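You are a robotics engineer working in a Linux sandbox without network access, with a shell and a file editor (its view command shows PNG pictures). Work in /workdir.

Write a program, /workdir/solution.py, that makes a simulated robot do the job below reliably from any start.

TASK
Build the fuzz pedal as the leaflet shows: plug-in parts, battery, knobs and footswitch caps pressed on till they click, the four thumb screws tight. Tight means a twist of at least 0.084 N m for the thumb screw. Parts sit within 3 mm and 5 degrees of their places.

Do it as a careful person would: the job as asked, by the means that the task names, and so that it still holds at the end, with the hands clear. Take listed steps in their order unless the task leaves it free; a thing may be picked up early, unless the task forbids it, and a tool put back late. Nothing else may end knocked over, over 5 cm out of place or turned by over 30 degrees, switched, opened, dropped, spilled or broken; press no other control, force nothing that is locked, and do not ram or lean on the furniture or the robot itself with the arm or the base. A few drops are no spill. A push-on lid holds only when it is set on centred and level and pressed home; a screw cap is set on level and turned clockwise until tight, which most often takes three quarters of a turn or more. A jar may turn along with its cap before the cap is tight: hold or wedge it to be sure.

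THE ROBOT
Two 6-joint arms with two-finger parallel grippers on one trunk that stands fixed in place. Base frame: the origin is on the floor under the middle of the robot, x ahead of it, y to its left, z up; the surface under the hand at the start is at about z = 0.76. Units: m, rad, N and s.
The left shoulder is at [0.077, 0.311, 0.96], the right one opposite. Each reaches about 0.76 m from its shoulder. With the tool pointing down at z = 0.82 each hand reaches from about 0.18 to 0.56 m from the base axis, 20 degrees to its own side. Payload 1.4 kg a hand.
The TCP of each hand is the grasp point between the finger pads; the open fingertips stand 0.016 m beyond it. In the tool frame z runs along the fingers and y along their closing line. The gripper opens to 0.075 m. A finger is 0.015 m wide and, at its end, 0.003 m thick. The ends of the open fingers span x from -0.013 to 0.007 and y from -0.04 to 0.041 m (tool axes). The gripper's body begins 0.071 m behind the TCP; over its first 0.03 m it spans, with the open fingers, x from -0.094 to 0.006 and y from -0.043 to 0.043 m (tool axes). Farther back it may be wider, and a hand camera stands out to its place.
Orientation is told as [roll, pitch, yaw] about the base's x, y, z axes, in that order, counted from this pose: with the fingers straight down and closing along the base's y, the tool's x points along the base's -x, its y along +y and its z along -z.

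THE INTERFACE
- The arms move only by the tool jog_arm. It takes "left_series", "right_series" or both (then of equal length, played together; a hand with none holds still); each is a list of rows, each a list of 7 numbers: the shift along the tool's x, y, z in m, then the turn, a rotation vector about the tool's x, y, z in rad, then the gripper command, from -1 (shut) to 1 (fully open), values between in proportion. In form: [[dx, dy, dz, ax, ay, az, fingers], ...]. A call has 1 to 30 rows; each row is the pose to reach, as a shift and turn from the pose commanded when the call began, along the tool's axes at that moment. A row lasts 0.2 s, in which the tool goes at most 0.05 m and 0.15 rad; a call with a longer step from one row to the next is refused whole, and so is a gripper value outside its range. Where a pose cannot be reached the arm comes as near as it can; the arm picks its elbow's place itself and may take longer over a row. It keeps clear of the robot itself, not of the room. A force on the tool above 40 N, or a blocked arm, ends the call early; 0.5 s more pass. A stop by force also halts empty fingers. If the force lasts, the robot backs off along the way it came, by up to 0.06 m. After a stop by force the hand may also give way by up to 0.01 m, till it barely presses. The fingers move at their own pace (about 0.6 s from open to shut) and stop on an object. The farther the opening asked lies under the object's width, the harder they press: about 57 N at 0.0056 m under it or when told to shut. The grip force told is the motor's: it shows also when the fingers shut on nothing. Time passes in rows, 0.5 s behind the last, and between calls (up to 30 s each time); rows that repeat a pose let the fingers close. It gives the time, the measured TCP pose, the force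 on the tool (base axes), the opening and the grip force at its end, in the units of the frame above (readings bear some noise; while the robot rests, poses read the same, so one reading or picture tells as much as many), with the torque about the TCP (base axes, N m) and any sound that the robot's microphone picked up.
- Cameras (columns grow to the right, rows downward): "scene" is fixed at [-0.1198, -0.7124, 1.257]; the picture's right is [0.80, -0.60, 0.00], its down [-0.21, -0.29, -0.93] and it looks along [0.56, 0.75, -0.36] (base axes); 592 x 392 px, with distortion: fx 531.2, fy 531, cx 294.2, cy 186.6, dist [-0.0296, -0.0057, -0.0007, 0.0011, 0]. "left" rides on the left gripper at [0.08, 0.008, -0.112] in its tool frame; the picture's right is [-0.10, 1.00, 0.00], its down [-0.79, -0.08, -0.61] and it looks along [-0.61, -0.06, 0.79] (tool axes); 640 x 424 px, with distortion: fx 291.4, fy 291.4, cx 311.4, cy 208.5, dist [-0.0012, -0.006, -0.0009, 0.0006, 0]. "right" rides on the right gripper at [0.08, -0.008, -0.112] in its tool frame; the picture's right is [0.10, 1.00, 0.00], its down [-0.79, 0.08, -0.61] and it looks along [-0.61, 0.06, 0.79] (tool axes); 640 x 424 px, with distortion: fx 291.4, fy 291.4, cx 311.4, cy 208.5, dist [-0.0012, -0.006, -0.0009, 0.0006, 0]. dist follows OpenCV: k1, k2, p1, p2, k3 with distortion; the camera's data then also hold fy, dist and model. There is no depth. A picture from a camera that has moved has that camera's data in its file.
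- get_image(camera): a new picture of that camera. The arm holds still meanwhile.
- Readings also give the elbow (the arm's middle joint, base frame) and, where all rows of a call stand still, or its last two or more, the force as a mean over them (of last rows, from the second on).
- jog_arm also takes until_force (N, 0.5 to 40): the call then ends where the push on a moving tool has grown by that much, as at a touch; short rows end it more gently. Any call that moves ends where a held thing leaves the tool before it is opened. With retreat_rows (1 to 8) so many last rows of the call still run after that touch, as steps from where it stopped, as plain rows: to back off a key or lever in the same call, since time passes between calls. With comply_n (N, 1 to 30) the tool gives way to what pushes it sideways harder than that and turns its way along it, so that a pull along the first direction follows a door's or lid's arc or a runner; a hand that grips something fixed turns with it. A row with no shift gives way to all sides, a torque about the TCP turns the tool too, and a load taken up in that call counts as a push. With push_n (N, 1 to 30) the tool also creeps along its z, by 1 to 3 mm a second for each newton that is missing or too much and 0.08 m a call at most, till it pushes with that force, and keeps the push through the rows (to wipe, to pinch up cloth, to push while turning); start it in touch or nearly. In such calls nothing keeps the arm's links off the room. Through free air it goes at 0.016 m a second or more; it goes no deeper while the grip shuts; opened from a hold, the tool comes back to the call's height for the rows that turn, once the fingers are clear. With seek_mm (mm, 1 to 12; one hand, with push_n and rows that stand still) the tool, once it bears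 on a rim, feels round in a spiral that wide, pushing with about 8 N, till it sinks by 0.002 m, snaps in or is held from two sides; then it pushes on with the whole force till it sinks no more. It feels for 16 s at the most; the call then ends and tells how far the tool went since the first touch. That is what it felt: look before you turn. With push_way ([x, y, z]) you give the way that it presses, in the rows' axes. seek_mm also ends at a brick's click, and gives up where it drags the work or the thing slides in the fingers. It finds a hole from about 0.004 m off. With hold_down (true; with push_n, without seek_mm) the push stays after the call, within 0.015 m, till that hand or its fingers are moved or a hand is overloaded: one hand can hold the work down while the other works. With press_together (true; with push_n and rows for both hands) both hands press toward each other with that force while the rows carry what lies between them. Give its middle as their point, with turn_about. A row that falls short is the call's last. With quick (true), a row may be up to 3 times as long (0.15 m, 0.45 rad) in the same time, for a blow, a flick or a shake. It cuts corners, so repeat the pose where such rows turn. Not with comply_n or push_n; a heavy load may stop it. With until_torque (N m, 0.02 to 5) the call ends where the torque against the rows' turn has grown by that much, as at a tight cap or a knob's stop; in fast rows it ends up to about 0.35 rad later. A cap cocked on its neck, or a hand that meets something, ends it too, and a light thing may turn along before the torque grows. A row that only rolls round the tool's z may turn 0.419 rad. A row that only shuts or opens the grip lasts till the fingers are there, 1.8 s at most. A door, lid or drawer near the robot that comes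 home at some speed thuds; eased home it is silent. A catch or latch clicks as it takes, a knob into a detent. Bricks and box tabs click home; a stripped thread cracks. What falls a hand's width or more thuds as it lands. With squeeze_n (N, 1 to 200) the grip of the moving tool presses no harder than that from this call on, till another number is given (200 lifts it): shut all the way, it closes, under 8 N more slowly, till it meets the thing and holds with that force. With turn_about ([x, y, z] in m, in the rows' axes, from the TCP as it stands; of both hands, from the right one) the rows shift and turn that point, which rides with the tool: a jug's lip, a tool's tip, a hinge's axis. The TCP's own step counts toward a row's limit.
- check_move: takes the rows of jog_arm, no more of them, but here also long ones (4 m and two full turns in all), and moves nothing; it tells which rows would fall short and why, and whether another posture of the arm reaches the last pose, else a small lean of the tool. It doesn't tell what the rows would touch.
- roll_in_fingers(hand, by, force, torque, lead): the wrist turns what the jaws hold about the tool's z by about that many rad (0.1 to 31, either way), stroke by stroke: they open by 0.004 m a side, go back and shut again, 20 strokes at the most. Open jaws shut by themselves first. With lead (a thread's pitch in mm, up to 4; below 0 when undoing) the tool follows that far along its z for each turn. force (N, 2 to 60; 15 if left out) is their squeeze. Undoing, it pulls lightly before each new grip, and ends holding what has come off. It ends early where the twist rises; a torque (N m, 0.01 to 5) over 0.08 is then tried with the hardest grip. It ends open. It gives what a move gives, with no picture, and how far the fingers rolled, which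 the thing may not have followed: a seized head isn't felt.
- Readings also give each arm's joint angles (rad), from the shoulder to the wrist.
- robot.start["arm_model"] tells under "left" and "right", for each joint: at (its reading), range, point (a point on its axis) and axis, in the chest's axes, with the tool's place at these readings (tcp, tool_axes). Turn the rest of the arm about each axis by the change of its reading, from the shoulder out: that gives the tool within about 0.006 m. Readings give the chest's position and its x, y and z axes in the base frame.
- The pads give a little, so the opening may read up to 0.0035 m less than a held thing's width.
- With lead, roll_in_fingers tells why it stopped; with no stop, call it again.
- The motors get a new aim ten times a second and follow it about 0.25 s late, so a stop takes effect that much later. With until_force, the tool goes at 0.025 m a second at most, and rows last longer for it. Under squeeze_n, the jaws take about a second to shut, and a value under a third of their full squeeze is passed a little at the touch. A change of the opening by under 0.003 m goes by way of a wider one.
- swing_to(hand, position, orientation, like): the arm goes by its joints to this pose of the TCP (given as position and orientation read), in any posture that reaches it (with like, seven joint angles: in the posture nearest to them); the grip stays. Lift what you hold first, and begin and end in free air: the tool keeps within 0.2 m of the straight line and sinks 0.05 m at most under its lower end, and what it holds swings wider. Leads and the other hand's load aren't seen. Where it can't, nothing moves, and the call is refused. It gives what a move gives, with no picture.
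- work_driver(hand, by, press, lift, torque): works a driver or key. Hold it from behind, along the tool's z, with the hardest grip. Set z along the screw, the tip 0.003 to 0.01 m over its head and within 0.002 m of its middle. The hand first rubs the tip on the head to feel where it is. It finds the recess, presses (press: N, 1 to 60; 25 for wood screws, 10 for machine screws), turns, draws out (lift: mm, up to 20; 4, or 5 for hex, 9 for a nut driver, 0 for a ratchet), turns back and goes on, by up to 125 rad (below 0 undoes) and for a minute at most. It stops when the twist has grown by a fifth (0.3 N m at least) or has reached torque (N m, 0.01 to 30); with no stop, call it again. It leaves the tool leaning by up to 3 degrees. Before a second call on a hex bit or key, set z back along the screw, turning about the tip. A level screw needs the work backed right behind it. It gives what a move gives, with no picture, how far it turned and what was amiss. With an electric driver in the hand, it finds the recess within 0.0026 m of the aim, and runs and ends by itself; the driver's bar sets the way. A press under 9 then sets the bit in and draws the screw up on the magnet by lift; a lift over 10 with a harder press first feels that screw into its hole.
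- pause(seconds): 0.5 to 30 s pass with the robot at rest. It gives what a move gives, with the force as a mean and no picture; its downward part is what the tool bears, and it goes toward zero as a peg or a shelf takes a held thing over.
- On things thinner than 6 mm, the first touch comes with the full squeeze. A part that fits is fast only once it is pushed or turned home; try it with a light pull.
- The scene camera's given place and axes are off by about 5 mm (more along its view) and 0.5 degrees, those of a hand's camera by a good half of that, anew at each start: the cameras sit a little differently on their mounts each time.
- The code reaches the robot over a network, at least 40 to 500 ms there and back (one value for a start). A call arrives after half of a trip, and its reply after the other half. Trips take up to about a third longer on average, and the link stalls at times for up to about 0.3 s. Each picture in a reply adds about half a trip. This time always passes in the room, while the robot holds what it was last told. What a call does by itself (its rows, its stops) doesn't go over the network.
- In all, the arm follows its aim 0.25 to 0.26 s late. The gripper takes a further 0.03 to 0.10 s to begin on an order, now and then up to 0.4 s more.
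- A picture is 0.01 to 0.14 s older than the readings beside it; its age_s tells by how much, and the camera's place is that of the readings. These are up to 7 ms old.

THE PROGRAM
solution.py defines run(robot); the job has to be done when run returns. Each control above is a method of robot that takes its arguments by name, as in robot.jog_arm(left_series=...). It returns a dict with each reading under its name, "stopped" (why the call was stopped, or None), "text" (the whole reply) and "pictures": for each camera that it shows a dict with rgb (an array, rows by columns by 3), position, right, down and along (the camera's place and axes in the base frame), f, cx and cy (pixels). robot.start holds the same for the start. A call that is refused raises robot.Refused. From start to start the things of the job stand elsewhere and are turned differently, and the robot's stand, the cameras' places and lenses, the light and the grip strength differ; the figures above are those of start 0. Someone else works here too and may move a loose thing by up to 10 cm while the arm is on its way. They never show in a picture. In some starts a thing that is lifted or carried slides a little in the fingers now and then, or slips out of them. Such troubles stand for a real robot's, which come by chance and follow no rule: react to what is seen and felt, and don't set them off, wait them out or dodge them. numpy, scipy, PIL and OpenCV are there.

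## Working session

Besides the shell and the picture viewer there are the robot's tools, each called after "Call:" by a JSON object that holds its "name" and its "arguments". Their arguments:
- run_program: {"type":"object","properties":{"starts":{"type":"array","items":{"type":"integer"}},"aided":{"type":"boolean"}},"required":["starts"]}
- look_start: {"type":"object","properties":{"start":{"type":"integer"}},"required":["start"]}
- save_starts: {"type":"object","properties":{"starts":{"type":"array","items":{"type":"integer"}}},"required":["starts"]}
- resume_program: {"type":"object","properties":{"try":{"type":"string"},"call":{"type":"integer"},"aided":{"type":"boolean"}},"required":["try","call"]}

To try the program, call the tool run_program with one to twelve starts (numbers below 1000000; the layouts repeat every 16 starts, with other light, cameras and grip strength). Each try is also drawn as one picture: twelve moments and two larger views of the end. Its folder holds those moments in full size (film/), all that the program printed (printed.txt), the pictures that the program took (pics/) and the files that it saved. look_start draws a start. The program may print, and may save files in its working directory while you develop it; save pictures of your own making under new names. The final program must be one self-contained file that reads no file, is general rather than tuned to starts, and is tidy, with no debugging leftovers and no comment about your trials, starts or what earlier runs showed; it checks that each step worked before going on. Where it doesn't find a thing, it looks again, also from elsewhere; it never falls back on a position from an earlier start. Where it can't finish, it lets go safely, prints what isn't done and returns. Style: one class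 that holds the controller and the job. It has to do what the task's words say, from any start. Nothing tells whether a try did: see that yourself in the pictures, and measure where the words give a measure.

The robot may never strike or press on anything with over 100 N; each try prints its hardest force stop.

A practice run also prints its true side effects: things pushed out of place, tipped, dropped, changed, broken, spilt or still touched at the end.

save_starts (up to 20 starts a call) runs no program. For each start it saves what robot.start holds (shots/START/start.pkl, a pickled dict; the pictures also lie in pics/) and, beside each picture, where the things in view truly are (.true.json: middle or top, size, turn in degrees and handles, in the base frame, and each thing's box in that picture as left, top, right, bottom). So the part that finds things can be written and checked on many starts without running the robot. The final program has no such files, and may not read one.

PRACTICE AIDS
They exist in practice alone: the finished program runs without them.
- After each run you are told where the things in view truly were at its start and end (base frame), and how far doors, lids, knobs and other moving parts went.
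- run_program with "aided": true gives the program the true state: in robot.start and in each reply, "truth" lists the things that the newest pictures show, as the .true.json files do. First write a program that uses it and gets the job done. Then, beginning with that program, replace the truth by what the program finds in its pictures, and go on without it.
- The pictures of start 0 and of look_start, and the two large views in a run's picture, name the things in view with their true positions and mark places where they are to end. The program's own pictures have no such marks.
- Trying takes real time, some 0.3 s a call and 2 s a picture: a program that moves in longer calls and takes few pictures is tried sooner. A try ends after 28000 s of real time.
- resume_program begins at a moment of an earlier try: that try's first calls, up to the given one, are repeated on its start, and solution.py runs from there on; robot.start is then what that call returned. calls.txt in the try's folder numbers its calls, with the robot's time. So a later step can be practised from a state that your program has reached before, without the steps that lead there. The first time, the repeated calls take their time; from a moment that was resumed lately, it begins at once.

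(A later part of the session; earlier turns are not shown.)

```bash
cd /workdir; ls runs/020_start2 | tail -8; head -22 runs/020_start2/log.txt; for s in 2 5 7; do echo; echo == $s; grep -n -A14 "===== screw" runs/019_start$s/log.txt | cut -c1-330 | head -70; done
```

```text
p0422scr.jpg
p0427scr.jpg
p0433scr.jpg
p0438scr.jpg
p0448sits.jpg
pics
printed.txt
solution.py
 235 outline panel True [365.77 -82.02 800.37] yaw 0.6 tilt 0.3
 240 tour panel s0.68 n291 u3.2 ; panel s0.62 n239 u6.8 [365.62 -81.97 799.26] yaw 0.7 tilt 0.6
 246 cand screw 33 s0.62 c0.69 [467.9 -292.1 785.2] t3 [33, 32, 32]
 246 plan screw direct contact [0.0 0.0 16.2] w 12.6 lean 3 1
 254 gripped 11.2 pre: screw s0.74 n41 u2.3 calls 8
 256 lifted 11.2 screw unseen [0.5 -0.0 28.8]
 258  aim panel s0.65 n190 u4.2 screw unseen [-2.2 0.4 19.8][-0.1 0.6 -0.1]
 261  lined 3 [0.1 -0.3 13.6][-0.2 0.5 -4.1]
 262  aim panel s0.65 n204 u3.8 screw unseen [0.4 -0.6 13.7][-0.2 0.6 -4.2]
 269  lined 7 [0.1 -0.0 12.0][-0.8 0.9 -8.2]
 271 ENTERED screw
 272   push 4 [0.1 -0.5 2.2][-0.2 0.0 -0.2] [-0.9 -0.1 0.4]
 273   push 1 [-0.1 -0.6 2.2][-0.3 0.1 -0.2] [-0.3 0.1 -0.1]
 274 first off [0.2 0.5 -0.2] tilt 0.1 lag [-8.4 -15.2 9.6 -7.4 -1.3 11.0] F [1.7 1.3 -1.1] T [ 0.01  0.06 -0.01] w 11.2 59.2  
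 276  back off [-0.1 0.4 1.0] tilt 0.3 lag [7.0 -12.4 7.3 -6.9 -1.0 -6.0] F [2.4 1.4 -0.8] T [-0.03  0.01 -0.07] w 24.2 0.1  
 277 0 SEE panel s0.67 n189 u4.1 screw s0.58 n39 u1.6 [-0.7 0.9 3.4][0.5 4.2 -47.7] pedal moved [-0.9 0.1 -0.2] 1.0
 279  shut off [-1.4 -1.5 -0.7] tilt 0.8 lag [-0.4 10.0 -3.3 -4.8 4.2 -1.8] F [0.0 0.0 0.0] T [ 0.03 -0.03  0.  ] w 11.6 19.7  
 280  turn 12 off [-0.7 0.9 1.2] tilt 0.3 lag [-8.3 -17.1 13.4 -15.2 -1.6 10.3] F [2.4 2.1 -0.3] T [-0.03  0.05  0.03] w 11.6 18.8  
 282  back off [0.8 0.3 1.4] tilt 0.3 lag [4.8 -12.4 8.3 -6.1 0.3 -8.9] F [1.8 2.3 -0.5] T [-0.01  0.03 -0.05] w 23.7 0.1  
 283 1 SEE panel s0.66 n176 u1.7 screw s0.62 n39 u2.4 [-0.3 0.4 3.2][1.0 3.7 -48.0] pedal moved [-0.8 0.3 0.1] 0.1
 286  shut off [0.7 0.5 3.6] tilt 0.3 lag [-0.3 -3.4 -2.6 -1.8 -0.2 -5.5] F [0.0 0.2 -0.2] T [-0.02  0.   -0.01] w 12.1 7.8  
 287  turn 12 off [0.5 -1.1 2.5] tilt 0.5 lag [-6.4 -5.1 8.3 -11.2 -3.4 11.3] F [2.7 1.0 0.0] T [-0.03  0.02  0.01] w 12.0 7.5  

== 2
81: 227 ===== screw 1 cpu 57
82- 233 cand screw 30 s0.58 c0.67 [467.9 -292.2 785.1] t2 [29, 29, 28]
83- 233 plan screw direct contact [0.0 0.0 16.2] w 12.6 lean 2 1
84- 246 gripped 11.3 pre: screw s0.76 n41 u1.3 calls 13
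85- 248 lifted 11.2 screw unseen [-0.2 -0.0 29.3]
86- 250  aim panel s0.64 n124 u4.4 screw unseen [-2.7 0.2 20.1][-0.1 0.5 -0.1]
87- 257  lined 7 [0.0 0.2 13.2][-0.0 -0.2 3.2]
88- 258  aim panel s0.65 n105 u4.0 screw unseen [0.2 0.2 13.0][-0.1 -0.2 3.2]
89- 263  lined 5 [0.1 -0.2 11.6][-0.4 0.2 -5.0]
90- 264   down [0.3 0.3 5.3][-0.0 0.2 -0.1] [-0.7 -1.0 2.6]
91- 264 ENTERED screw
92- 265   push 5 [0.5 0.3 5.2][-0.0 0.2 0.0] [0.2 0.0 3.5]
93- 266   push 1 [0.1 0.1 5.3][-0.0 0.3 0.0] [-2.1 -1.4 -1.4]
94- 268 ROLL {'by': 6, 'force': 15, 'torque': 0.13, 'lead': 0.7} [-1.2 -3.3 0.5][0.2 0.8 -111.1] [3.3 0.7 0.4] 11.9 J6 2.05 t 579.5 | fingers rolled: 1.623 | strokes: 5 | stopped: the arm has no room for the strokes | {'stopped': 'the arm has no room for the strokes', 'fingers rolled': 1.623, 'strokes': 5}
95- 270 ROLL {'by': 20, 'force': 15, 'torque': 0.13, 'lead': 0.7} [-0.2 -3.9 -2.3][0.4 0.1 -90.8] [3.6 1.7 -0.6] 11.9 J6 1.68 t 604.3 | fingers rolled: 0.262 | strokes: 3 | stopped: the arm has no room for the strokes | {'stopped': 'the arm has no room for the strokes', 'fingers rolled': 0.262, 'strokes': 3}
--
100: 284 ===== screw 2 cpu 61
101- 290 cand screw 33 s0.64 c0.72 [468.0 -243.1 786.6] t4 [33, 33, 32]
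102- 290 plan screw direct contact [0.0 0.0 16.2] w 12.6 lean 4 0
103- 297 gripped 11.2 pre: screw s0.80 n40 u2.2 calls 7
104- 299 lifted 11.2 screw unseen [-0.5 -0.0 27.9]
105- 301  aim panel s0.66 n267 u4.6 screw unseen [-2.1 -0.3 19.3][-0.2 0.7 0.1]
106- 306  lined 5 [-0.2 -0.0 13.5][-0.2 0.1 -0.2]
107- 307  aim panel s0.64 n272 u2.8 screw unseen [0.0 0.4 13.7][-0.1 0.0 -0.1]
108- 312  lined 5 [-0.0 0.3 11.4][-0.1 0.1 0.2]
109- 313   down [-0.3 0.1 7.0][-0.1 -0.0 -0.0] [2.9 1.2 0.5]
110- 314   !! None the right tool went since the first touch: [-0.0001, 0.0001, -0.0004]
111- 314 SEEK [0.1 1.2 2.3][0.6 -0.8 -0.5] [4.1 1.5 8.8]
112- 316   push 5 [-0.3 0.7 2.9][0.5 -0.8 -0.6] [1.9 1.5 4.4]
113- 317   push 1 [-0.5 0.9 3.4][0.6 -0.7 -0.6] [0.5 0.1 0.2]
114- 319 ROLL {'by': 6, 'force': 15, 'torque': 0.13, 'lead': 0.7} [-0.0 -2.5 -1.8][0.0 0.2 -54.5] [3.5 1.6 1.3] 11.4 J6 2.05 t 785.2 | fingers rolled: 0.576 | strokes: 4 | stopped: the arm has no room for the strokes | {'stopped': 'the arm has no room for the strokes', 'fingers rolled': 0.576, 'strokes': 4}
--
120: 336 ===== screw 3 cpu 66
121- 343 cand screw 33 s0.63 c0.71 [469.1 -194.0 785.9] t2 [33, 31, 14]
122- 343 plan screw direct contact [0.0 0.0 16.2] w 12.6 lean 2 0
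123- 355 gripped 11.3 pre: screw s0.51 n41 u1.1 calls 12
124- 357 lifted 11.3 screw unseen [2.4 0.0 30.8]
125- 359  aim panel s0.63 n256 u2.4 screw unseen [-1.4 -0.9 20.3][-0.2 0.6 0.0]
126- 361  lined 2 [0.2 0.1 13.4][0.2 0.1 1.1]
127- 362  aim panel s0.63 n250 u1.9 screw unseen [0.1 0.1 13.3][0.2 0.2 1.1]
128- 369  lined 7 [0.3 0.5 11.6][0.6 0.5 4.0]
129- 370   down [-0.7 -0.3 6.2][0.1 0.1 0.3] [-0.1 -0.7 0.6]
130- 370 ENTERED screw
131- 371   push 5 [-0.7 0.2 3.4][0.2 0.1 0.4] [-1.3 -1.4 1.9]
132- 372   push 1 [-0.7 0.1 3.4][0.2 0.1 0.4] [0.8 -0.3 0.3]
133- 374 ROLL {'by': 6, 'force': 15, 'torque': 0.13, 'lead': 0.7} [0.8 -1.0 -6.8][-0.1 3.6 -161.4] [2.6 1.1 -0.3] 11.7 J6 2.05 t 974.4 | fingers rolled: 2.496 | strokes: 5 | stopped: the arm has no room for the strokes | {'stopped': 'the arm has no room for the strokes', 'fingers rolled': 2.496, 'strokes': 5}
134- 376 ROLL {'by': 20, 'force': 15, 'torque': 0.13, 'lead': 0.7} [-0.6 -2.0 -5.5][0.3 3.9 -160.2] [2.0 0.0 1.1] 11.6 J6 2.03 t 998.5 | fingers rolled: 0.052 | strokes: 3 | stopped: the arm has no room for the strokes | {'stopped': 'the arm has no room for the strokes', 'fingers rolled': 0.052, 'strokes': 3}
--
139: 390 ===== screw 4 cpu 71
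140- 397 cand screw 33 s0.62 c0.75 [468.4 -145.4 786.5] t2 [33, 31, 10]
141- 397 plan screw direct contact [0.0 0.0 16.2] w 12.6 lean 2 1
142- 402 gripped 11.5 pre: screw s0.59 n40 u0.4 calls 5
143- 404 lifted 11.5 screw unseen [-0.2 -0.0 28.6]
144- 406  aim panel s0.64 n145 u4.5 screw unseen [-0.7 -1.0 20.5][-0.1 0.3 -0.4]
145- 407  lined 1 [-0.1 -0.0 13.6][0.0 0.3 0.1]
146- 408  aim panel s0.64 n145 u3.3 screw unseen [-0.1 -0.0 13.5][0.0 0.4 0.1]
147- 415  lined 7 [-0.6 -0.6 9.8][-0.3 0.6 0.4]
148- 416   down [0.8 -0.1 7.4][0.1 -0.1 -0.2] [0.9 1.1 0.3]
149- 417   !! None the right tool went since the first touch: [0.0, 0.0001, -0.0003]
150- 417 SEEK [2.1 -0.6 3.4][0.1 -2.2 -0.7] [0.3 2.6 7.9]
151- 419   push 5 [1.7 -1.0 4.1][0.0 -2.1 -0.7] [0.1 0.7 5.1]
152- 420   push 1 [2.1 -0.9 4.6][0.1 -2.3 -0.7] [-0.9 0.6 1.2]
153- 422 ROLL {'by': 6, 'force': 15, 'torque': 0.13, 'lead': 0.7} [-1.6 -0.6 -1.2][-0.9 0.1 143.1] [2.4 1.9 1.1] 11.8 J6 1.92 t 1177.6 | fingers rolled: 3.752 | strokes: 5 | stopped: the arm has no room for the strokes | {'stopped': 'the arm has no room for the strokes', 'fingers rolled': 3.752, 'strokes': 5}

== 5
61: 163 ===== screw 1 cpu 51
62- 170 cand screw 24 s0.49 c0.55 [458.3 -133.6 785.3] t1 [23, 3, 2]
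63- 170 plan screw direct contact [0.0 0.0 16.5] w 12.6 lean 1 1
64- 178 gripped 11.3 pre: screw s0.71 n35 u1.5 calls 8
65- 180 lifted 11.3 screw unseen [0.6 -0.0 29.9]
66- 183  aim panel s0.67 n284 u6.9 screw unseen [0.8 -1.2 23.2][-0.5 0.2 -0.2]
67- 187  lined 4 [-0.1 0.1 13.5][0.5 0.0 1.2]
68- 188  aim panel s0.63 n288 u2.8 screw unseen [-0.6 -0.0 13.5][0.5 0.1 1.2]
69- 191  lined 3 [0.2 0.1 12.0][-0.2 0.2 -1.9]
70- 192   down [0.9 0.2 9.4][0.3 -0.3 -0.2] [0.7 0.0 5.0]
71- 193   push 4 [0.8 -0.2 9.5][0.1 -0.2 -0.1] [-0.4 -0.4 3.7]
72- 194   push 1 [0.7 -0.2 9.8][0.1 -0.2 -0.1] [-0.7 -1.3 0.7]
73- 195   down [-0.1 -0.3 14.2][0.2 -0.1 -0.1] [0.7 0.1 -1.5]
74- 196  aim panel s0.64 n289 u3.5 screw unseen [0.1 0.0 14.4][0.3 -0.2 -0.1]
75- 200  lined 4 [-0.0 0.1 11.4][0.2 -0.3 2.1]
--
86: 222 ===== screw 2 cpu 56
87- 229 cand screw 24 s0.49 c0.49 [459.0 -181.6 785.3] t3 [23, 2, 0]
88- 229 plan screw direct contact [0.0 0.0 16.2] w 12.6 lean 3 0
89- 237 gripped 11.5 pre: screw s0.68 n42 u0.6 calls 8
90- 239 lifted 11.5 screw unseen [0.2 -0.0 29.3]
91- 242  aim panel s0.70 n173 u5.3 screw unseen [-1.2 -1.6 20.7][-0.3 0.1 0.1]
92- 245  lined 3 [-0.0 0.1 13.1][-0.1 0.1 0.7]
93- 246  aim panel s0.67 n175 u6.6 screw unseen [0.2 -0.3 13.2][-0.4 -0.5 0.5]
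94- 250  lined 4 [-0.2 -0.2 11.0][-0.4 -0.2 1.2]
95- 251   down [-0.4 -1.2 7.8][-0.1 0.0 -0.2] [0.1 0.6 0.7]
96- 252   !! None the right tool went since the first touch: [-0.0001, 0.0, -0.0002]
97- 252 SEEK [1.2 -1.0 3.9][0.2 -1.0 -1.5] [2.1 1.6 8.1]
98- 254   push 5 [1.2 -1.0 4.3][0.1 -1.2 -1.4] [-0.5 -0.3 4.4]
99- 255   push 1 [1.1 -1.1 4.8][0.1 -1.2 -1.4] [2.3 1.2 1.2]
100- 257 ROLL {'by': 6, 'force': 15, 'torque': 0.13, 'lead': 0.7} [-0.5 1.5 -0.0][0.1 1.8 -166.7] [1.5 1.0 -0.1] 11.8 J6 1.82 t 861.1 | fingers rolled: 2.862 | strokes: 5 | stopped: the arm has no room for the strokes | {'stopped': 'the arm has no room for the strokes', 'fingers rolled': 2.862, 'strokes': 5}
--
106: 274 ===== screw 3 cpu 61
107- 281 cand screw 17 s0.42 c0.48 [460.6 -230.5 783.4] t1 [3, 0, -1]
108- 281 plan screw direct contact [0.0 0.0 16.5] w 12.6 lean 1 1
109- 288 gripped 11.3 pre: screw s0.52 n38 u0.7 calls 7
110- 290 lifted 11.3 screw unseen [0.6 -0.0 31.0]
111- 293  aim panel s0.62 n163 u3.7 screw unseen [0.4 1.7 21.4][0.1 0.0 0.3]
112- 298  lined 5 [-0.0 -0.0 13.4][-0.1 -0.3 -1.3]
113- 299  aim panel s0.65 n152 u3.0 screw unseen [0.2 0.2 13.2][-0.1 -0.4 -1.3]
114- 303  lined 4 [-0.2 -0.0 11.9][-0.2 -0.4 -2.4]
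115- 304   down [0.0 -0.4 4.7][-0.0 0.1 -0.0] [-1.9 0.1 1.3]
116- 304 ENTERED screw
117- 305   push 5 [-0.3 -0.3 4.1][-0.0 0.3 0.0] [-2.7 -0.3 3.9]
118- 306   push 1 [0.2 -0.7 4.6][-0.1 0.1 0.0] [1.3 1.2 0.6]
119- 308 ROLL {'by': 6, 'force': 15, 'torque': 0.13, 'lead': 0.7} [-1.3 -5.1 -2.9][2.2 -1.0 163.5] [3.1 2.0 0.1] 11.4 J6 2.05 t 1080.7 | fingers rolled: 3.019 | strokes: 5 | stopped: the arm has no room for the strokes | {'stopped': 'the arm has no room for the strokes', 'fingers rolled': 3.019, 'strokes': 5}
120- 310 ROLL {'by': 20, 'force': 15, 'torque': 0.13, 'lead': 0.7} [-2.2 -10.2 -4.5][2.4 0.0 163.1] [-0.6 0.1 0.7] 0.1 J6 2.05 t 1094.9 | left_mean force: [-0.13, 0.05, -0.21] | right_mean force: [0.25, -0.12, 0.9] | fingers rolled: 0.0 | strokes: 0 | stopped: the grip shut on nothing | {'stopped': 'the grip shut on nothing', 'f
--
125: 325 ===== screw 4 cpu 66
126- 331 cand screw 33 s0.55 c0.72 [461.7 -278.2 783.2] t1 [33, 10, 8]
127- 331 plan screw direct contact [0.0 0.0 16.5] w 12.6 lean 1 0
128- 336 gripped 11.0 pre: screw s0.72 n37 u1.3 calls 5
129- 338 lifted 11.0 screw unseen [-0.1 -0.0 28.7]
130- 341  aim panel s0.67 n144 u2.6 screw unseen [-0.3 -3.1 20.6][-0.3 0.2 0.0]
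131- 344  lined 3 [-0.1 -0.1 13.4][0.0 0.1 0.3]
132- 345  aim panel s0.65 n143 u2.5 screw unseen [0.1 -0.2 13.3][0.1 0.1 0.2]
133- 349  lined 4 [-0.1 -0.0 11.3][-0.1 0.3 0.8]
134- 350   down [-0.1 0.4 6.7][-0.0 0.1 0.1] [0.8 -0.9 1.9]
135- 351   !! None the right tool went since the first touch: [0.0001, 0.0001, -0.0003]
136- 351 SEEK [1.7 -0.9 5.6][-0.2 -0.6 0.1] [-1.4 3.3 8.6]
137- 353   push 5 [1.0 -0.6 5.7][-0.1 -0.4 0.1] [1.8 1.5 5.6]
138- 354   push 1 [1.0 -1.0 6.0][-0.3 -0.4 0.1] [-0.7 -1.1 0.8]
139- 356 ROLL {'by': 6, 'force': 15, 'torque': 0.13, 'lead': 0.7} [-0.5 -3.1 -0.9][1.0 1.4 127.8] [1.9 2.3 -0.6] 12.0 J6 2.05 t 1245.8 | fingers rolled: 3.927 | strokes: 5 | stopped: the arm has no room for the strokes | {'stopped': 'the arm has no room for the strokes', 'fingers rolled': 3.927, 'strokes': 5}

== 7
```

```bash
cd /workdir; ls start0/pics; python3 - <<'E'
import json
for f in ('scene','right'):
    try:
        d=json.load(open(f'shots/0/pics/000_{f}.true.json')); print(json.dumps(d)[:2500])
    except Exception as e: print(e)
E
ls shots/0 shots/0/pics
```

```text
000_left.json
000_left.png
000_right.json
000_right.png
000_scene.json
000_scene.png
{"time_s": 0.0, "things": [{"name": "circuit board", "centre": [0.618, 0.178, 0.817], "size": [0.104, 0.066, 0.042], "yaw": -90.0, "tilt": 0, "foot_top_z": [0.796, 0.838], "box": [293, 174, 343, 206]}, {"name": "pedal face panel", "centre": [0.589, -0.217, 0.805], "size": [0.145, 0.118, 0.032], "yaw": -93.0, "tilt": 0, "foot_top_z": [0.789, 0.821], "box": [394, 244, 504, 294]}, {"name": "transistor", "centre": [0.478, 0.139, 0.793], "size": [0.01, 0.01, 0.014], "yaw": -103.0, "tilt": 0, "foot_top_z": [0.786, 0.8], "box": [277, 214, 281, 221]}, {"name": "transistor", "centre": [0.553, 0.208, 0.793], "size": [0.01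, 0.01, 0.014], "yaw": -160.0, "tilt": 0, "foot_top_z": [0.786, 0.8], "box": [286, 197, 291, 203]}, {"name": "capacitor", "centre": [0.552, 0.09, 0.795], "size": [0.011, 0.011, 0.018], "yaw": -123.0, "tilt": 0, "foot_top_z": [0.786, 0.804], "box": [318, 212, 323, 220]}, {"name": "capacitor", "centre": [0.589, 0.256, 0.795], "size": [0.011, 0.011, 0.018], "yaw": 116.0, "tilt": 0, "foot_top_z": [0.786, 0.804], "box": [286, 186, 291, 194]}, {"name": "amplifier chip", "centre": [0.559, 0.134, 0.791], "size": [0.02, 0.011, 0.011], "yaw": 69.0, "tilt": 69, "foot_top_z": [0.784, 0.798], "box": [307, 206, 315, 214]}, {"name": "relay", "centre": [0.613, 0.101, 0.794], "size": [0.02, 0.011, 0.017], "yaw": 38.0, "tilt": 0, "foot_top_z": [0.786, 0.803], "box": [335, 203, 342, 212]}, {"name": "pedal battery", "centre": [0.489, 0.194, 0.8], "size": [0.049, 0.026, 0.017], "yaw": 18.0, "tilt": 16, "foot_top_z": [0.786, 0.813], "box": [257, 200, 280, 212]}, {"name": "thumb screw", "centre": [0.464, -0.138, 0.796], "size": [0.013, 0.013, 0.018], "yaw": 177.0, "tilt": 0, "foot_top_z": [0.787, 0.805], "box": [362, 264, 369, 273]}, {"name": "thumb screw", "centre": [0.461, -0.186, 0.796], "size": [0.013, 0.013, 0.018], "yaw": 177.0, "tilt": 0, "foot_top_z": [0.787, 0.805], "box": [380, 276, 388, 285]}, {"name": "thumb screw", "centre": [0.465, -0.253, 0.795], "size": [0.013, 0.013, 0.018], "yaw": 28.0, "tilt": 0, "foot_top_z": [0.786, 0.804], "box": [412, 293, 421, 305]}, {"name": "thumb screw", "centre": [0.456, -0.282, 0.796], "size": [0.013, 0.013, 0.018], "yaw": 177.0, "tilt": 0, "foot_top_z": [0.787, 0.805], "box": [423, 302, 432, 312]}, {"name": "pedal knob", "centre": [0.503, -0.14, 0.794], "size": [0.02, 0.02, 0.017], "yaw": -93.0, "tilt": 0, "foot_top_z": [0.786, 0.803], "box": [375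, 258, 387, 272]}, {"name": "pedal knob", "centre": [0.499, -0.212, 0.794], "siz
{"time_s": 0.0, "things": [{"name": "circuit board", "centre": [0.618, 0.178, 0.817], "size": [0.104, 0.066, 0.042], "yaw": -90.0, "tilt": 0, "foot_top_z": [0.796, 0.838], "box": [583, 288, 647, 328]}, {"name": "pedal face panel", "centre": [0.589, -0.217, 0.805], "size": [0.145, 0.118, 0.032], "yaw": -93.0, "tilt": 0, "foot_top_z": [0.789, 0.821], "box": [461, 256, 487, 271]}, {"name": "transistor", "centre": [0.478, 0.139, 0.793], "size": [0.01, 0.01, 0.014], "yaw": -103.0, "tilt": 0, "foot_top_z": [0.786, 0.8]}, {"name": "transistor", "centre": [0.553, 0.208, 0.793], "size": [0.01, 0.01, 0.014], "yaw": -160.0, "tilt": 0, "foot_top_z": [0.786, 0.8]}, {"name": "capacitor", "centre": [0.552, 0.09, 0.795], "size": [0.011, 0.011, 0.018], "yaw": -123.0, "tilt": 0, "foot_top_z": [0.786, 0.804], "box": [596, 271, 608, 281]}, {"name": "capacitor", "centre": [0.589, 0.256, 0.795], "size": [0.011, 0.011, 0.018], "yaw": 116.0, "tilt": 0, "foot_top_z": [0.786, 0.804]}, {"name": "amplifier chip", "centre": [0.559, 0.134, 0.791], "size": [0.02, 0.011, 0.011], "yaw": 69.0, "tilt": 69, "foot_top_z": [0.784, 0.798], "box": [610, 274, 625, 283]}, {"name": "relay", "centre": [0.613, 0.101, 0.794], "size": [0.02, 0.011, 0.017], "yaw": 38.0, "tilt": 0, "foot_top_z": [0.786, 0.803], "box": [578, 289, 590, 302]}, {"name": "pedal battery", "centre": [0.489, 0.194, 0.8], "size": [0.049, 0.026, 0.017], "yaw": 18.0, "tilt": 16, "foot_top_z": [0.786, 0.813]}, {"name": "thumb screw", "centre": [0.464, -0.138, 0.796], "size": [0.013, 0.013, 0.018], "yaw": 177.0, "tilt": 0, "foot_top_z": [0.787, 0.805], "box": [504, 227, 516, 236]}, {"name": "thumb screw", "centre": [0.461, -0.186, 0.796], "size": [0.013, 0.013, 0.018],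 "yaw": 177.0, "tilt": 0, "foot_top_z": [0.787, 0.805], "box": [476, 223, 487, 232]}, {"name": "thumb screw", "centre": [0.465, -0.253, 0.795], "size": [0.013, 0.013, 0.018], "yaw": 28.0, "tilt": 0, "foot_top_z": [0.786, 0.804], "box": [434, 218, 444, 230]}, {"name": "thumb screw", "centre": [0.456, -0.282, 0.796], "size": [0.013, 0.013, 0.018], "yaw": 177.0, "tilt": 0, "foot_top_z": [0.787, 0.805], "box": [419, 214, 428, 223]}, {"name": "pedal knob", "centre": [0.503, -0.14, 0.794], "size": [0.02, 0.02, 0.017], "yaw": -93.0, "tilt": 0, "foot_top_z": [0.786, 0.803], "box": [486, 237, 503, 253]}, {"name": "pedal knob", "centre": [0.499, -0.212, 0.794], "size": [0.02, 0.02, 0.017], "yaw": -43.0, "tilt": 0, "foot_top_z": [0.786, 0.803], "box": [446, 231, 462, 248]}, {"name
shots/0:
pics
start.pkl

shots/0/pics:
000_left.json
000_left.png
000_left.true.json
000_right.json
000_right.png
000_right.true.json
000_scene.json
000_scene.png
000_scene.true.json
```

```bash
cd /workdir; ls runs/020_start2/film runs/019_start2/film; cat runs/020_start2/printed.txt | tail; python3 -c "
from PIL import Image
for r in ('019_start2','020_start2'):
    print(Image.open(f'runs/{r}/film.png').size)
"; grep -n "ROLL" runs/019_start2/log.txt | cut -c1-260; grep -n "sits" runs/019_start2/log.txt
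```

```text
runs/019_start2/film:
00_0s.png
01_57s.png
02_112s.png
03_162s.png
04_234s.png
05_332s.png
06_522s.png
07_758s.png
08_974s.png
09_1178s.png
10_1462s.png
11_1659s.png

runs/020_start2/film:
00_0s.png
01_57s.png
02_81s.png
03_126s.png
04_179s.png
05_232s.png
06_330s.png
07_417s.png
08_573s.png
09_794s.png
10_889s.png
11_1028s.png
(1280, 1000)
(1280, 1000)
94: 268 ROLL {'by': 6, 'force': 15, 'torque': 0.13, 'lead': 0.7} [-1.2 -3.3 0.5][0.2 0.8 -111.1] [3.3 0.7 0.4] 11.9 J6 2.05 t 579.5 | fingers rolled: 1.623 | strokes: 5 | stopped: the arm has no room for the strokes | {'stopped': 'the arm has no room for the s
95: 270 ROLL {'by': 20, 'force': 15, 'torque': 0.13, 'lead': 0.7} [-0.2 -3.9 -2.3][0.4 0.1 -90.8] [3.6 1.7 -0.6] 11.9 J6 1.68 t 604.3 | fingers rolled: 0.262 | strokes: 3 | stopped: the arm has no room for the strokes | {'stopped': 'the arm has no room for the
96: 272 ROLL {'by': 20, 'force': 15, 'torque': 0.13, 'lead': 0.7} [-0.9 -1.2 -4.0][0.9 1.0 -99.8] [1.8 0.8 0.3] 12.0 J6 1.84 t 634.8 | fingers rolled: 0.262 | strokes: 3 | stopped: the arm has no room for the strokes | {'stopped': 'the arm has no room for the 
97: 274 ROLL {'by': 20, 'force': 15, 'torque': 0.13, 'lead': 0.7} [0.8 -0.4 -5.5][1.2 1.0 -97.6] [-0.1 -0.5 0.9] 11.8 J6 1.81 t 659.7 | fingers rolled: 0.244 | strokes: 3 | stopped: the arm has no room for the strokes | {'stopped': 'the arm has no room for the
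114: 319 ROLL {'by': 6, 'force': 15, 'torque': 0.13, 'lead': 0.7} [-0.0 -2.5 -1.8][0.0 0.2 -54.5] [3.5 1.6 1.3] 11.4 J6 2.05 t 785.2 | fingers rolled: 0.576 | strokes: 4 | stopped: the arm has no room for the strokes | {'stopped': 'the arm has no room for the 
115: 321 ROLL {'by': 20, 'force': 15, 'torque': 0.13, 'lead': 0.7} [1.4 -4.7 -1.6][0.4 0.3 -55.2] [1.9 1.8 -0.3] 11.4 J6 2.05 t 807.9 | fingers rolled: 0.052 | strokes: 3 | stopped: the arm has no room for the strokes | {'stopped': 'the arm has no room for the
116: 323 ROLL {'by': 20, 'force': 15, 'torque': 0.13, 'lead': 0.7} [1.2 -5.7 -1.6][0.9 0.7 -55.5] [3.2 2.0 -0.4] 11.3 J6 2.05 t 830.9 | fingers rolled: 0.052 | strokes: 3 | stopped: the arm has no room for the strokes | {'stopped': 'the arm has no room for the
117: 325 ROLL {'by': 20, 'force': 15, 'torque': 0.13, 'lead': 0.7} [1.7 -8.2 -2.1][0.9 0.8 -55.6] [3.4 2.4 0.1] 11.1 J6 2.05 t 854.5 | fingers rolled: 0.052 | strokes: 3 | stopped: the arm has no room for the strokes | {'stopped': 'the arm has no room for the 
133: 374 ROLL {'by': 6, 'force': 15, 'torque': 0.13, 'lead': 0.7} [0.8 -1.0 -6.8][-0.1 3.6 -161.4] [2.6 1.1 -0.3] 11.7 J6 2.05 t 974.4 | fingers rolled: 2.496 | strokes: 5 | stopped: the arm has no room for the strokes | {'stopped': 'the arm has no room for th
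134: 376 ROLL {'by': 20, 'force': 15, 'torque': 0.13, 'lead': 0.7} [-0.6 -2.0 -5.5][0.3 3.9 -160.2] [2.0 0.0 1.1] 11.6 J6 2.03 t 998.5 | fingers rolled: 0.052 | strokes: 3 | stopped: the arm has no room for the strokes | {'stopped': 'the arm has no room for th
135: 378 ROLL {'by': 20, 'force': 15, 'torque': 0.13, 'lead': 0.7} [-0.0 -2.8 -4.8][-0.6 3.9 -160.4] [0.9 -0.5 1.6] 11.6 J6 2.03 t 1021.9 | fingers rolled: 0.052 | strokes: 3 | stopped: the arm has no room for the strokes | {'stopped': 'the arm has no room for
136: 380 ROLL {'by': 20, 'force': 15, 'torque': 0.13, 'lead': 0.7} [0.6 -3.6 -4.8][1.2 3.3 -140.8] [2.6 0.9 -0.2] 11.7 J6 1.67 t 1047.3 | fingers rolled: 0.262 | strokes: 3 | stopped: the arm has no room for the strokes | {'stopped': 'the arm has no room for t
153: 422 ROLL {'by': 6, 'force': 15, 'torque': 0.13, 'lead': 0.7} [-1.6 -0.6 -1.2][-0.9 0.1 143.1] [2.4 1.9 1.1] 11.8 J6 1.92 t 1177.6 | fingers rolled: 3.752 | strokes: 5 | stopped: the arm has no room for the strokes | {'stopped': 'the arm has no room for th
154: 424 ROLL {'by': 20, 'force': 15, 'torque': 0.13, 'lead': 0.7} [-1.8 -0.8 -0.6][-0.6 -0.3 155.6] [1.7 2.4 -0.2] 12.0 J6 1.68 t 1201.9 | fingers rolled: 0.052 | strokes: 3 | stopped: the arm has no room for the strokes | {'stopped': 'the arm has no room for
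155: 426 ROLL {'by': 20, 'force': 15, 'torque': 0.13, 'lead': 0.7} [-2.1 0.9 -3.3][-0.4 -0.9 149.8] [0.7 2.4 -0.6] 12.1 J6 1.8 t 1226.2 | fingers rolled: 0.052 | strokes: 3 | stopped: the arm has no room for the strokes | {'stopped': 'the arm has no room for t
156: 428 ROLL {'by': 20, 'force': 15, 'torque': 0.13, 'lead': 0.7} [-3.6 1.2 -3.4][-0.4 -0.9 141.7] [1.2 0.3 1.4] 12.0 J6 1.95 t 1250.4 | fingers rolled: 0.052 | strokes: 3 | stopped: the arm has no room for the strokes | {'stopped': 'the arm has no room for t
34: 103 sits True [-0.2 0.2 0.2][0.3 -1.1 -0.0] board s0.66 n464 u1.4 ; board s0.60 n389 u2.1
68: 185 sits False [-1.3 -2.8 5.6][-0.4 0.4 -0.2] panel s0.66 n234 u5.6 ; panel s0.65 n290 u4.7
79: 227 sits True [-0.1 -0.8 1.1][0.6 -1.0 0.1] panel s0.66 n237 u4.8 ; panel s0.67 n291 u3.8
98: 284 sits False [1.8 1.0 3.5][-0.8 -4.8 -98.4] screw s0.45 n34 u4.4 ; screw s0.70 n38 u15.1
118: 336 sits True [0.3 -1.6 -1.1][-4.9 2.2 -56.3] screw s0.92 n26 u7.1 ; screw s0.39 n28 u2.2
137: 390 sits False [-0.7 -1.1 -2.4][-0.7 6.1 -140.8] screw s0.32 n26 u4.6 ; screw s0.55 n26 u2.9
157: 438 sits False [-0.4 0.2 4.8][3.7 1.4 141.9] screw s0.94 n26 u4.8 ; screw s0.70 n39 u7.1
```

View /workdir/runs/019_start2/film.png

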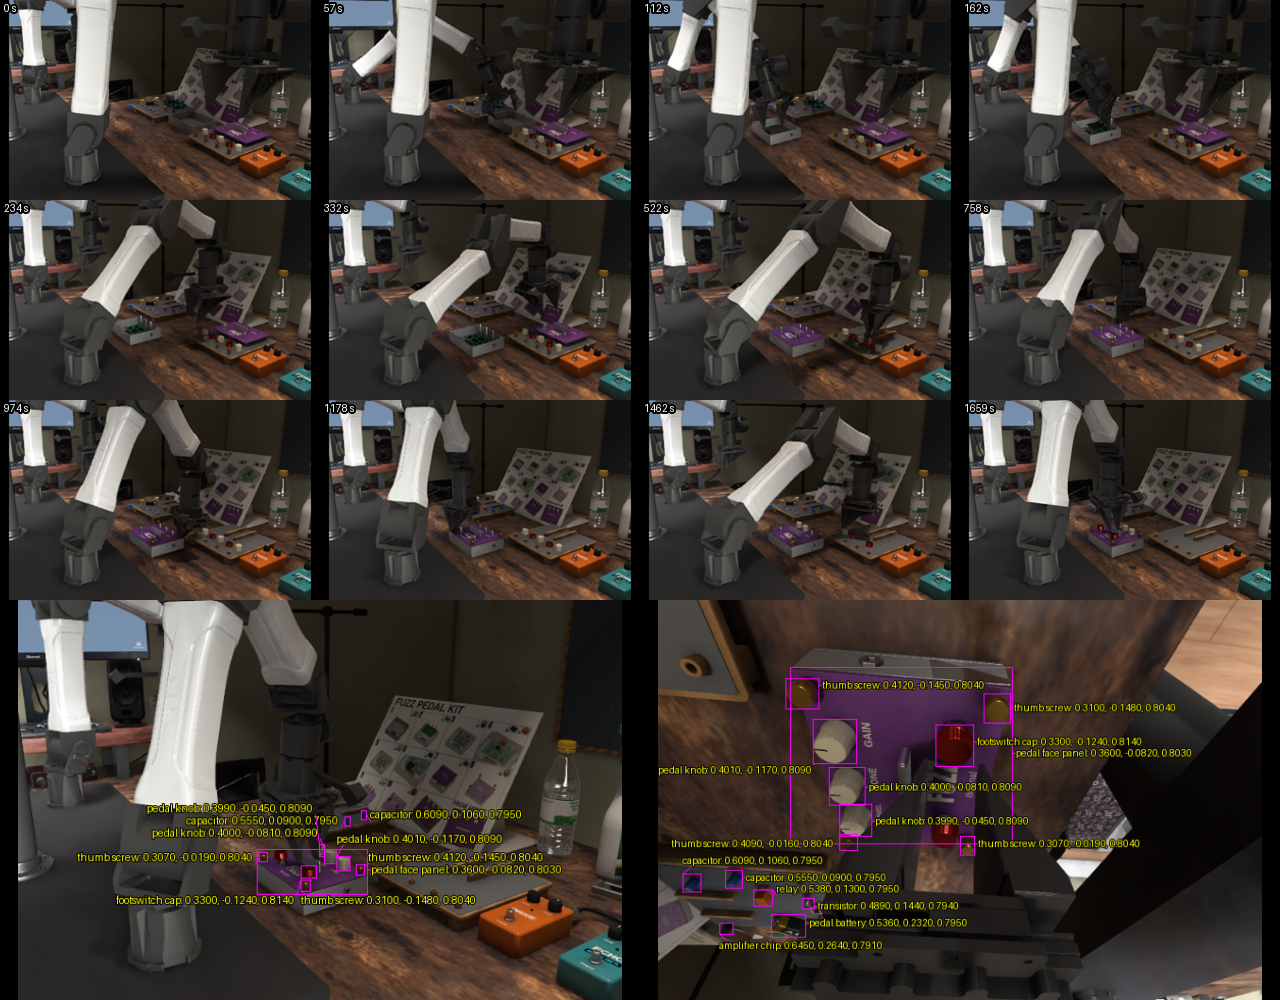

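View /workdir/runs/020_start2/film.png

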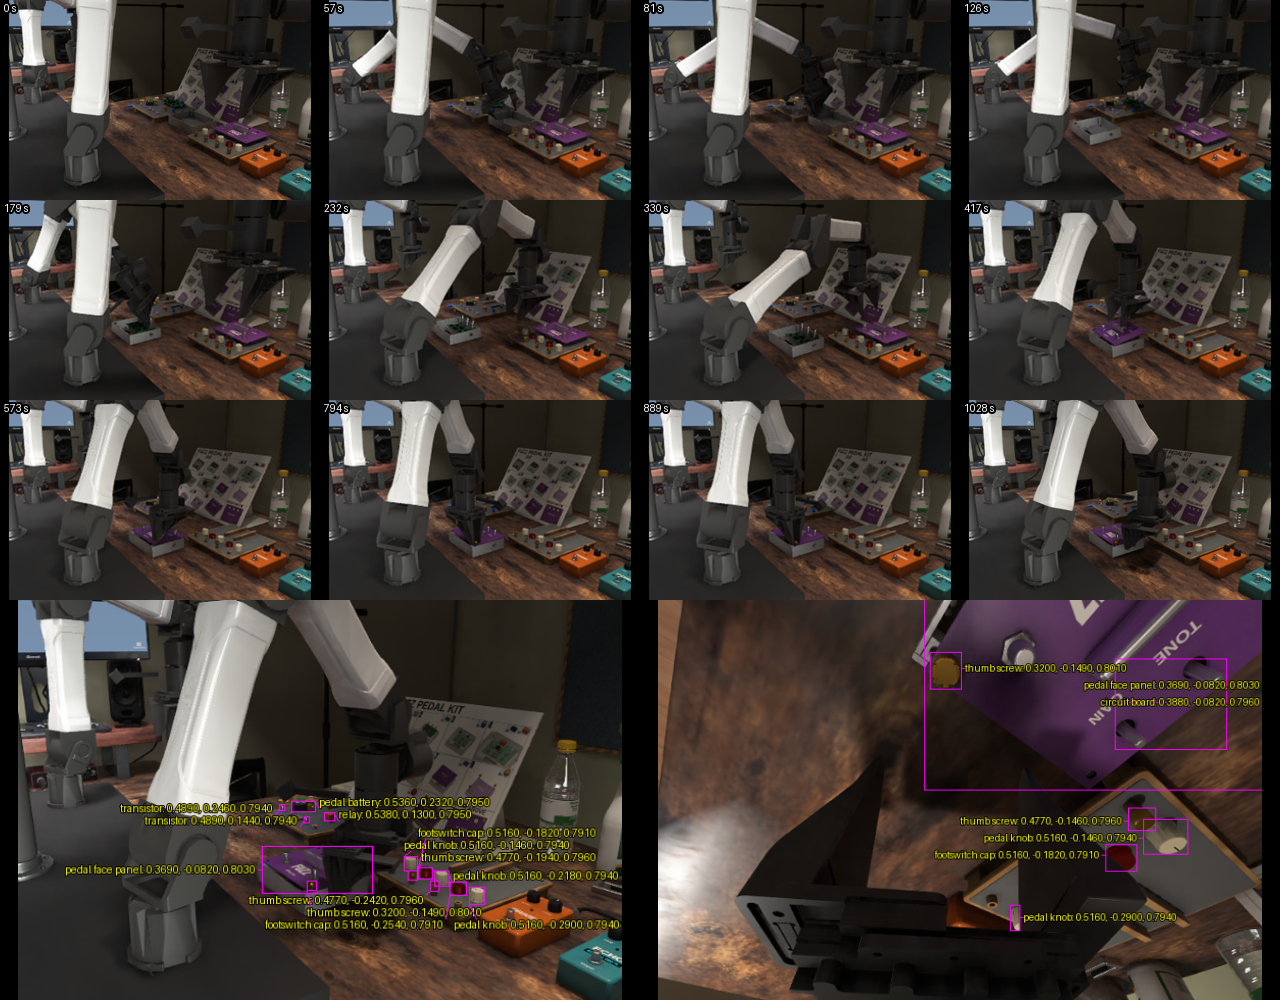

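```bash
cd /workdir; cat > /tmp/e1.py <<'E'
import sys; sys.path.insert(0,'/workdir/dev')
from ed import *
sub('h_job','''        raise Setback("the enclosure is not to be seen")''','''        raise Setback(f"the {self.pedal.name} is not to be seen")''')
cut('h_job','    # ------------------------------------------------------------ the job',None,'''    # ------------------------------------------------------------ the job

    def fetch_pedal(self, hand):
        """Slides the enclosure, with what is in it, to where the hand can work on it from straight above."""
        pedal = self.pedal
        for attempt in range(4):
            self.find_pedal(hand, (0.56, -0.02) if pedal.pose is None else pedal.pose[:2, 3].copy())
            goal = frame((*BENCHES[hand.side], pedal.pose[2, 3]))
            if np.linalg.norm(pedal.pose[:2, 3] - goal[:2, 3]) < 0.02 and abs(yaw_of(pedal.pose)) < 12 * DEG:
                return
            self.grip(hand, pedal, self.plan(hand, pedal, [goal]))
            for place in [frame((0.385, *pedal.pose[1:3, 3]))] * int(pedal.pose[0, 3] > 0.42) + [goal]:
                self.glide(hand, place @ inverse(pedal.local), pace=0.008, learning=0)
            beyond = shifted(goal, (goal - pedal.pose)[:3, 3] * (0.8, 0.8, 0))
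            self.glide(hand, beyond @ inverse(pedal.local), pace=0.005, learning=0)
            self.let_go(hand, self.table)
        raise Setback(f"the {pedal.name} does not slide into reach")

    def take(self, hand, seat):
        """Picks the part up so that it can go into the seat; it is set down and gripped anew where one grip will not do."""
        thing = seat.thing
        for attempt in range(5):
            self.locate(hand, thing)
            grip = self.plan(hand, thing, [seat.base.pose @ place for place in seat.places])
            self.grip(hand, thing, grip)
            self.lift(hand)
            if grip.direct:
                seat.place = inverse(seat.base.pose) @ grip.place
                seat.place = frame(seat.places[0][:3, 3], about_z(yaw_of(seat.place)) if len(seat.places) > 2 else seat.place[:3, :3])
                return
            self.set_down(hand, grip.place)
        raise Setback(f"the {thing.name} does not come to lie well")
''')
E
grep -n "place=places" src/g_handle.py
```

```text
98:                      room=room, direct=direct, place=places[place] @ inverse(spin))
```

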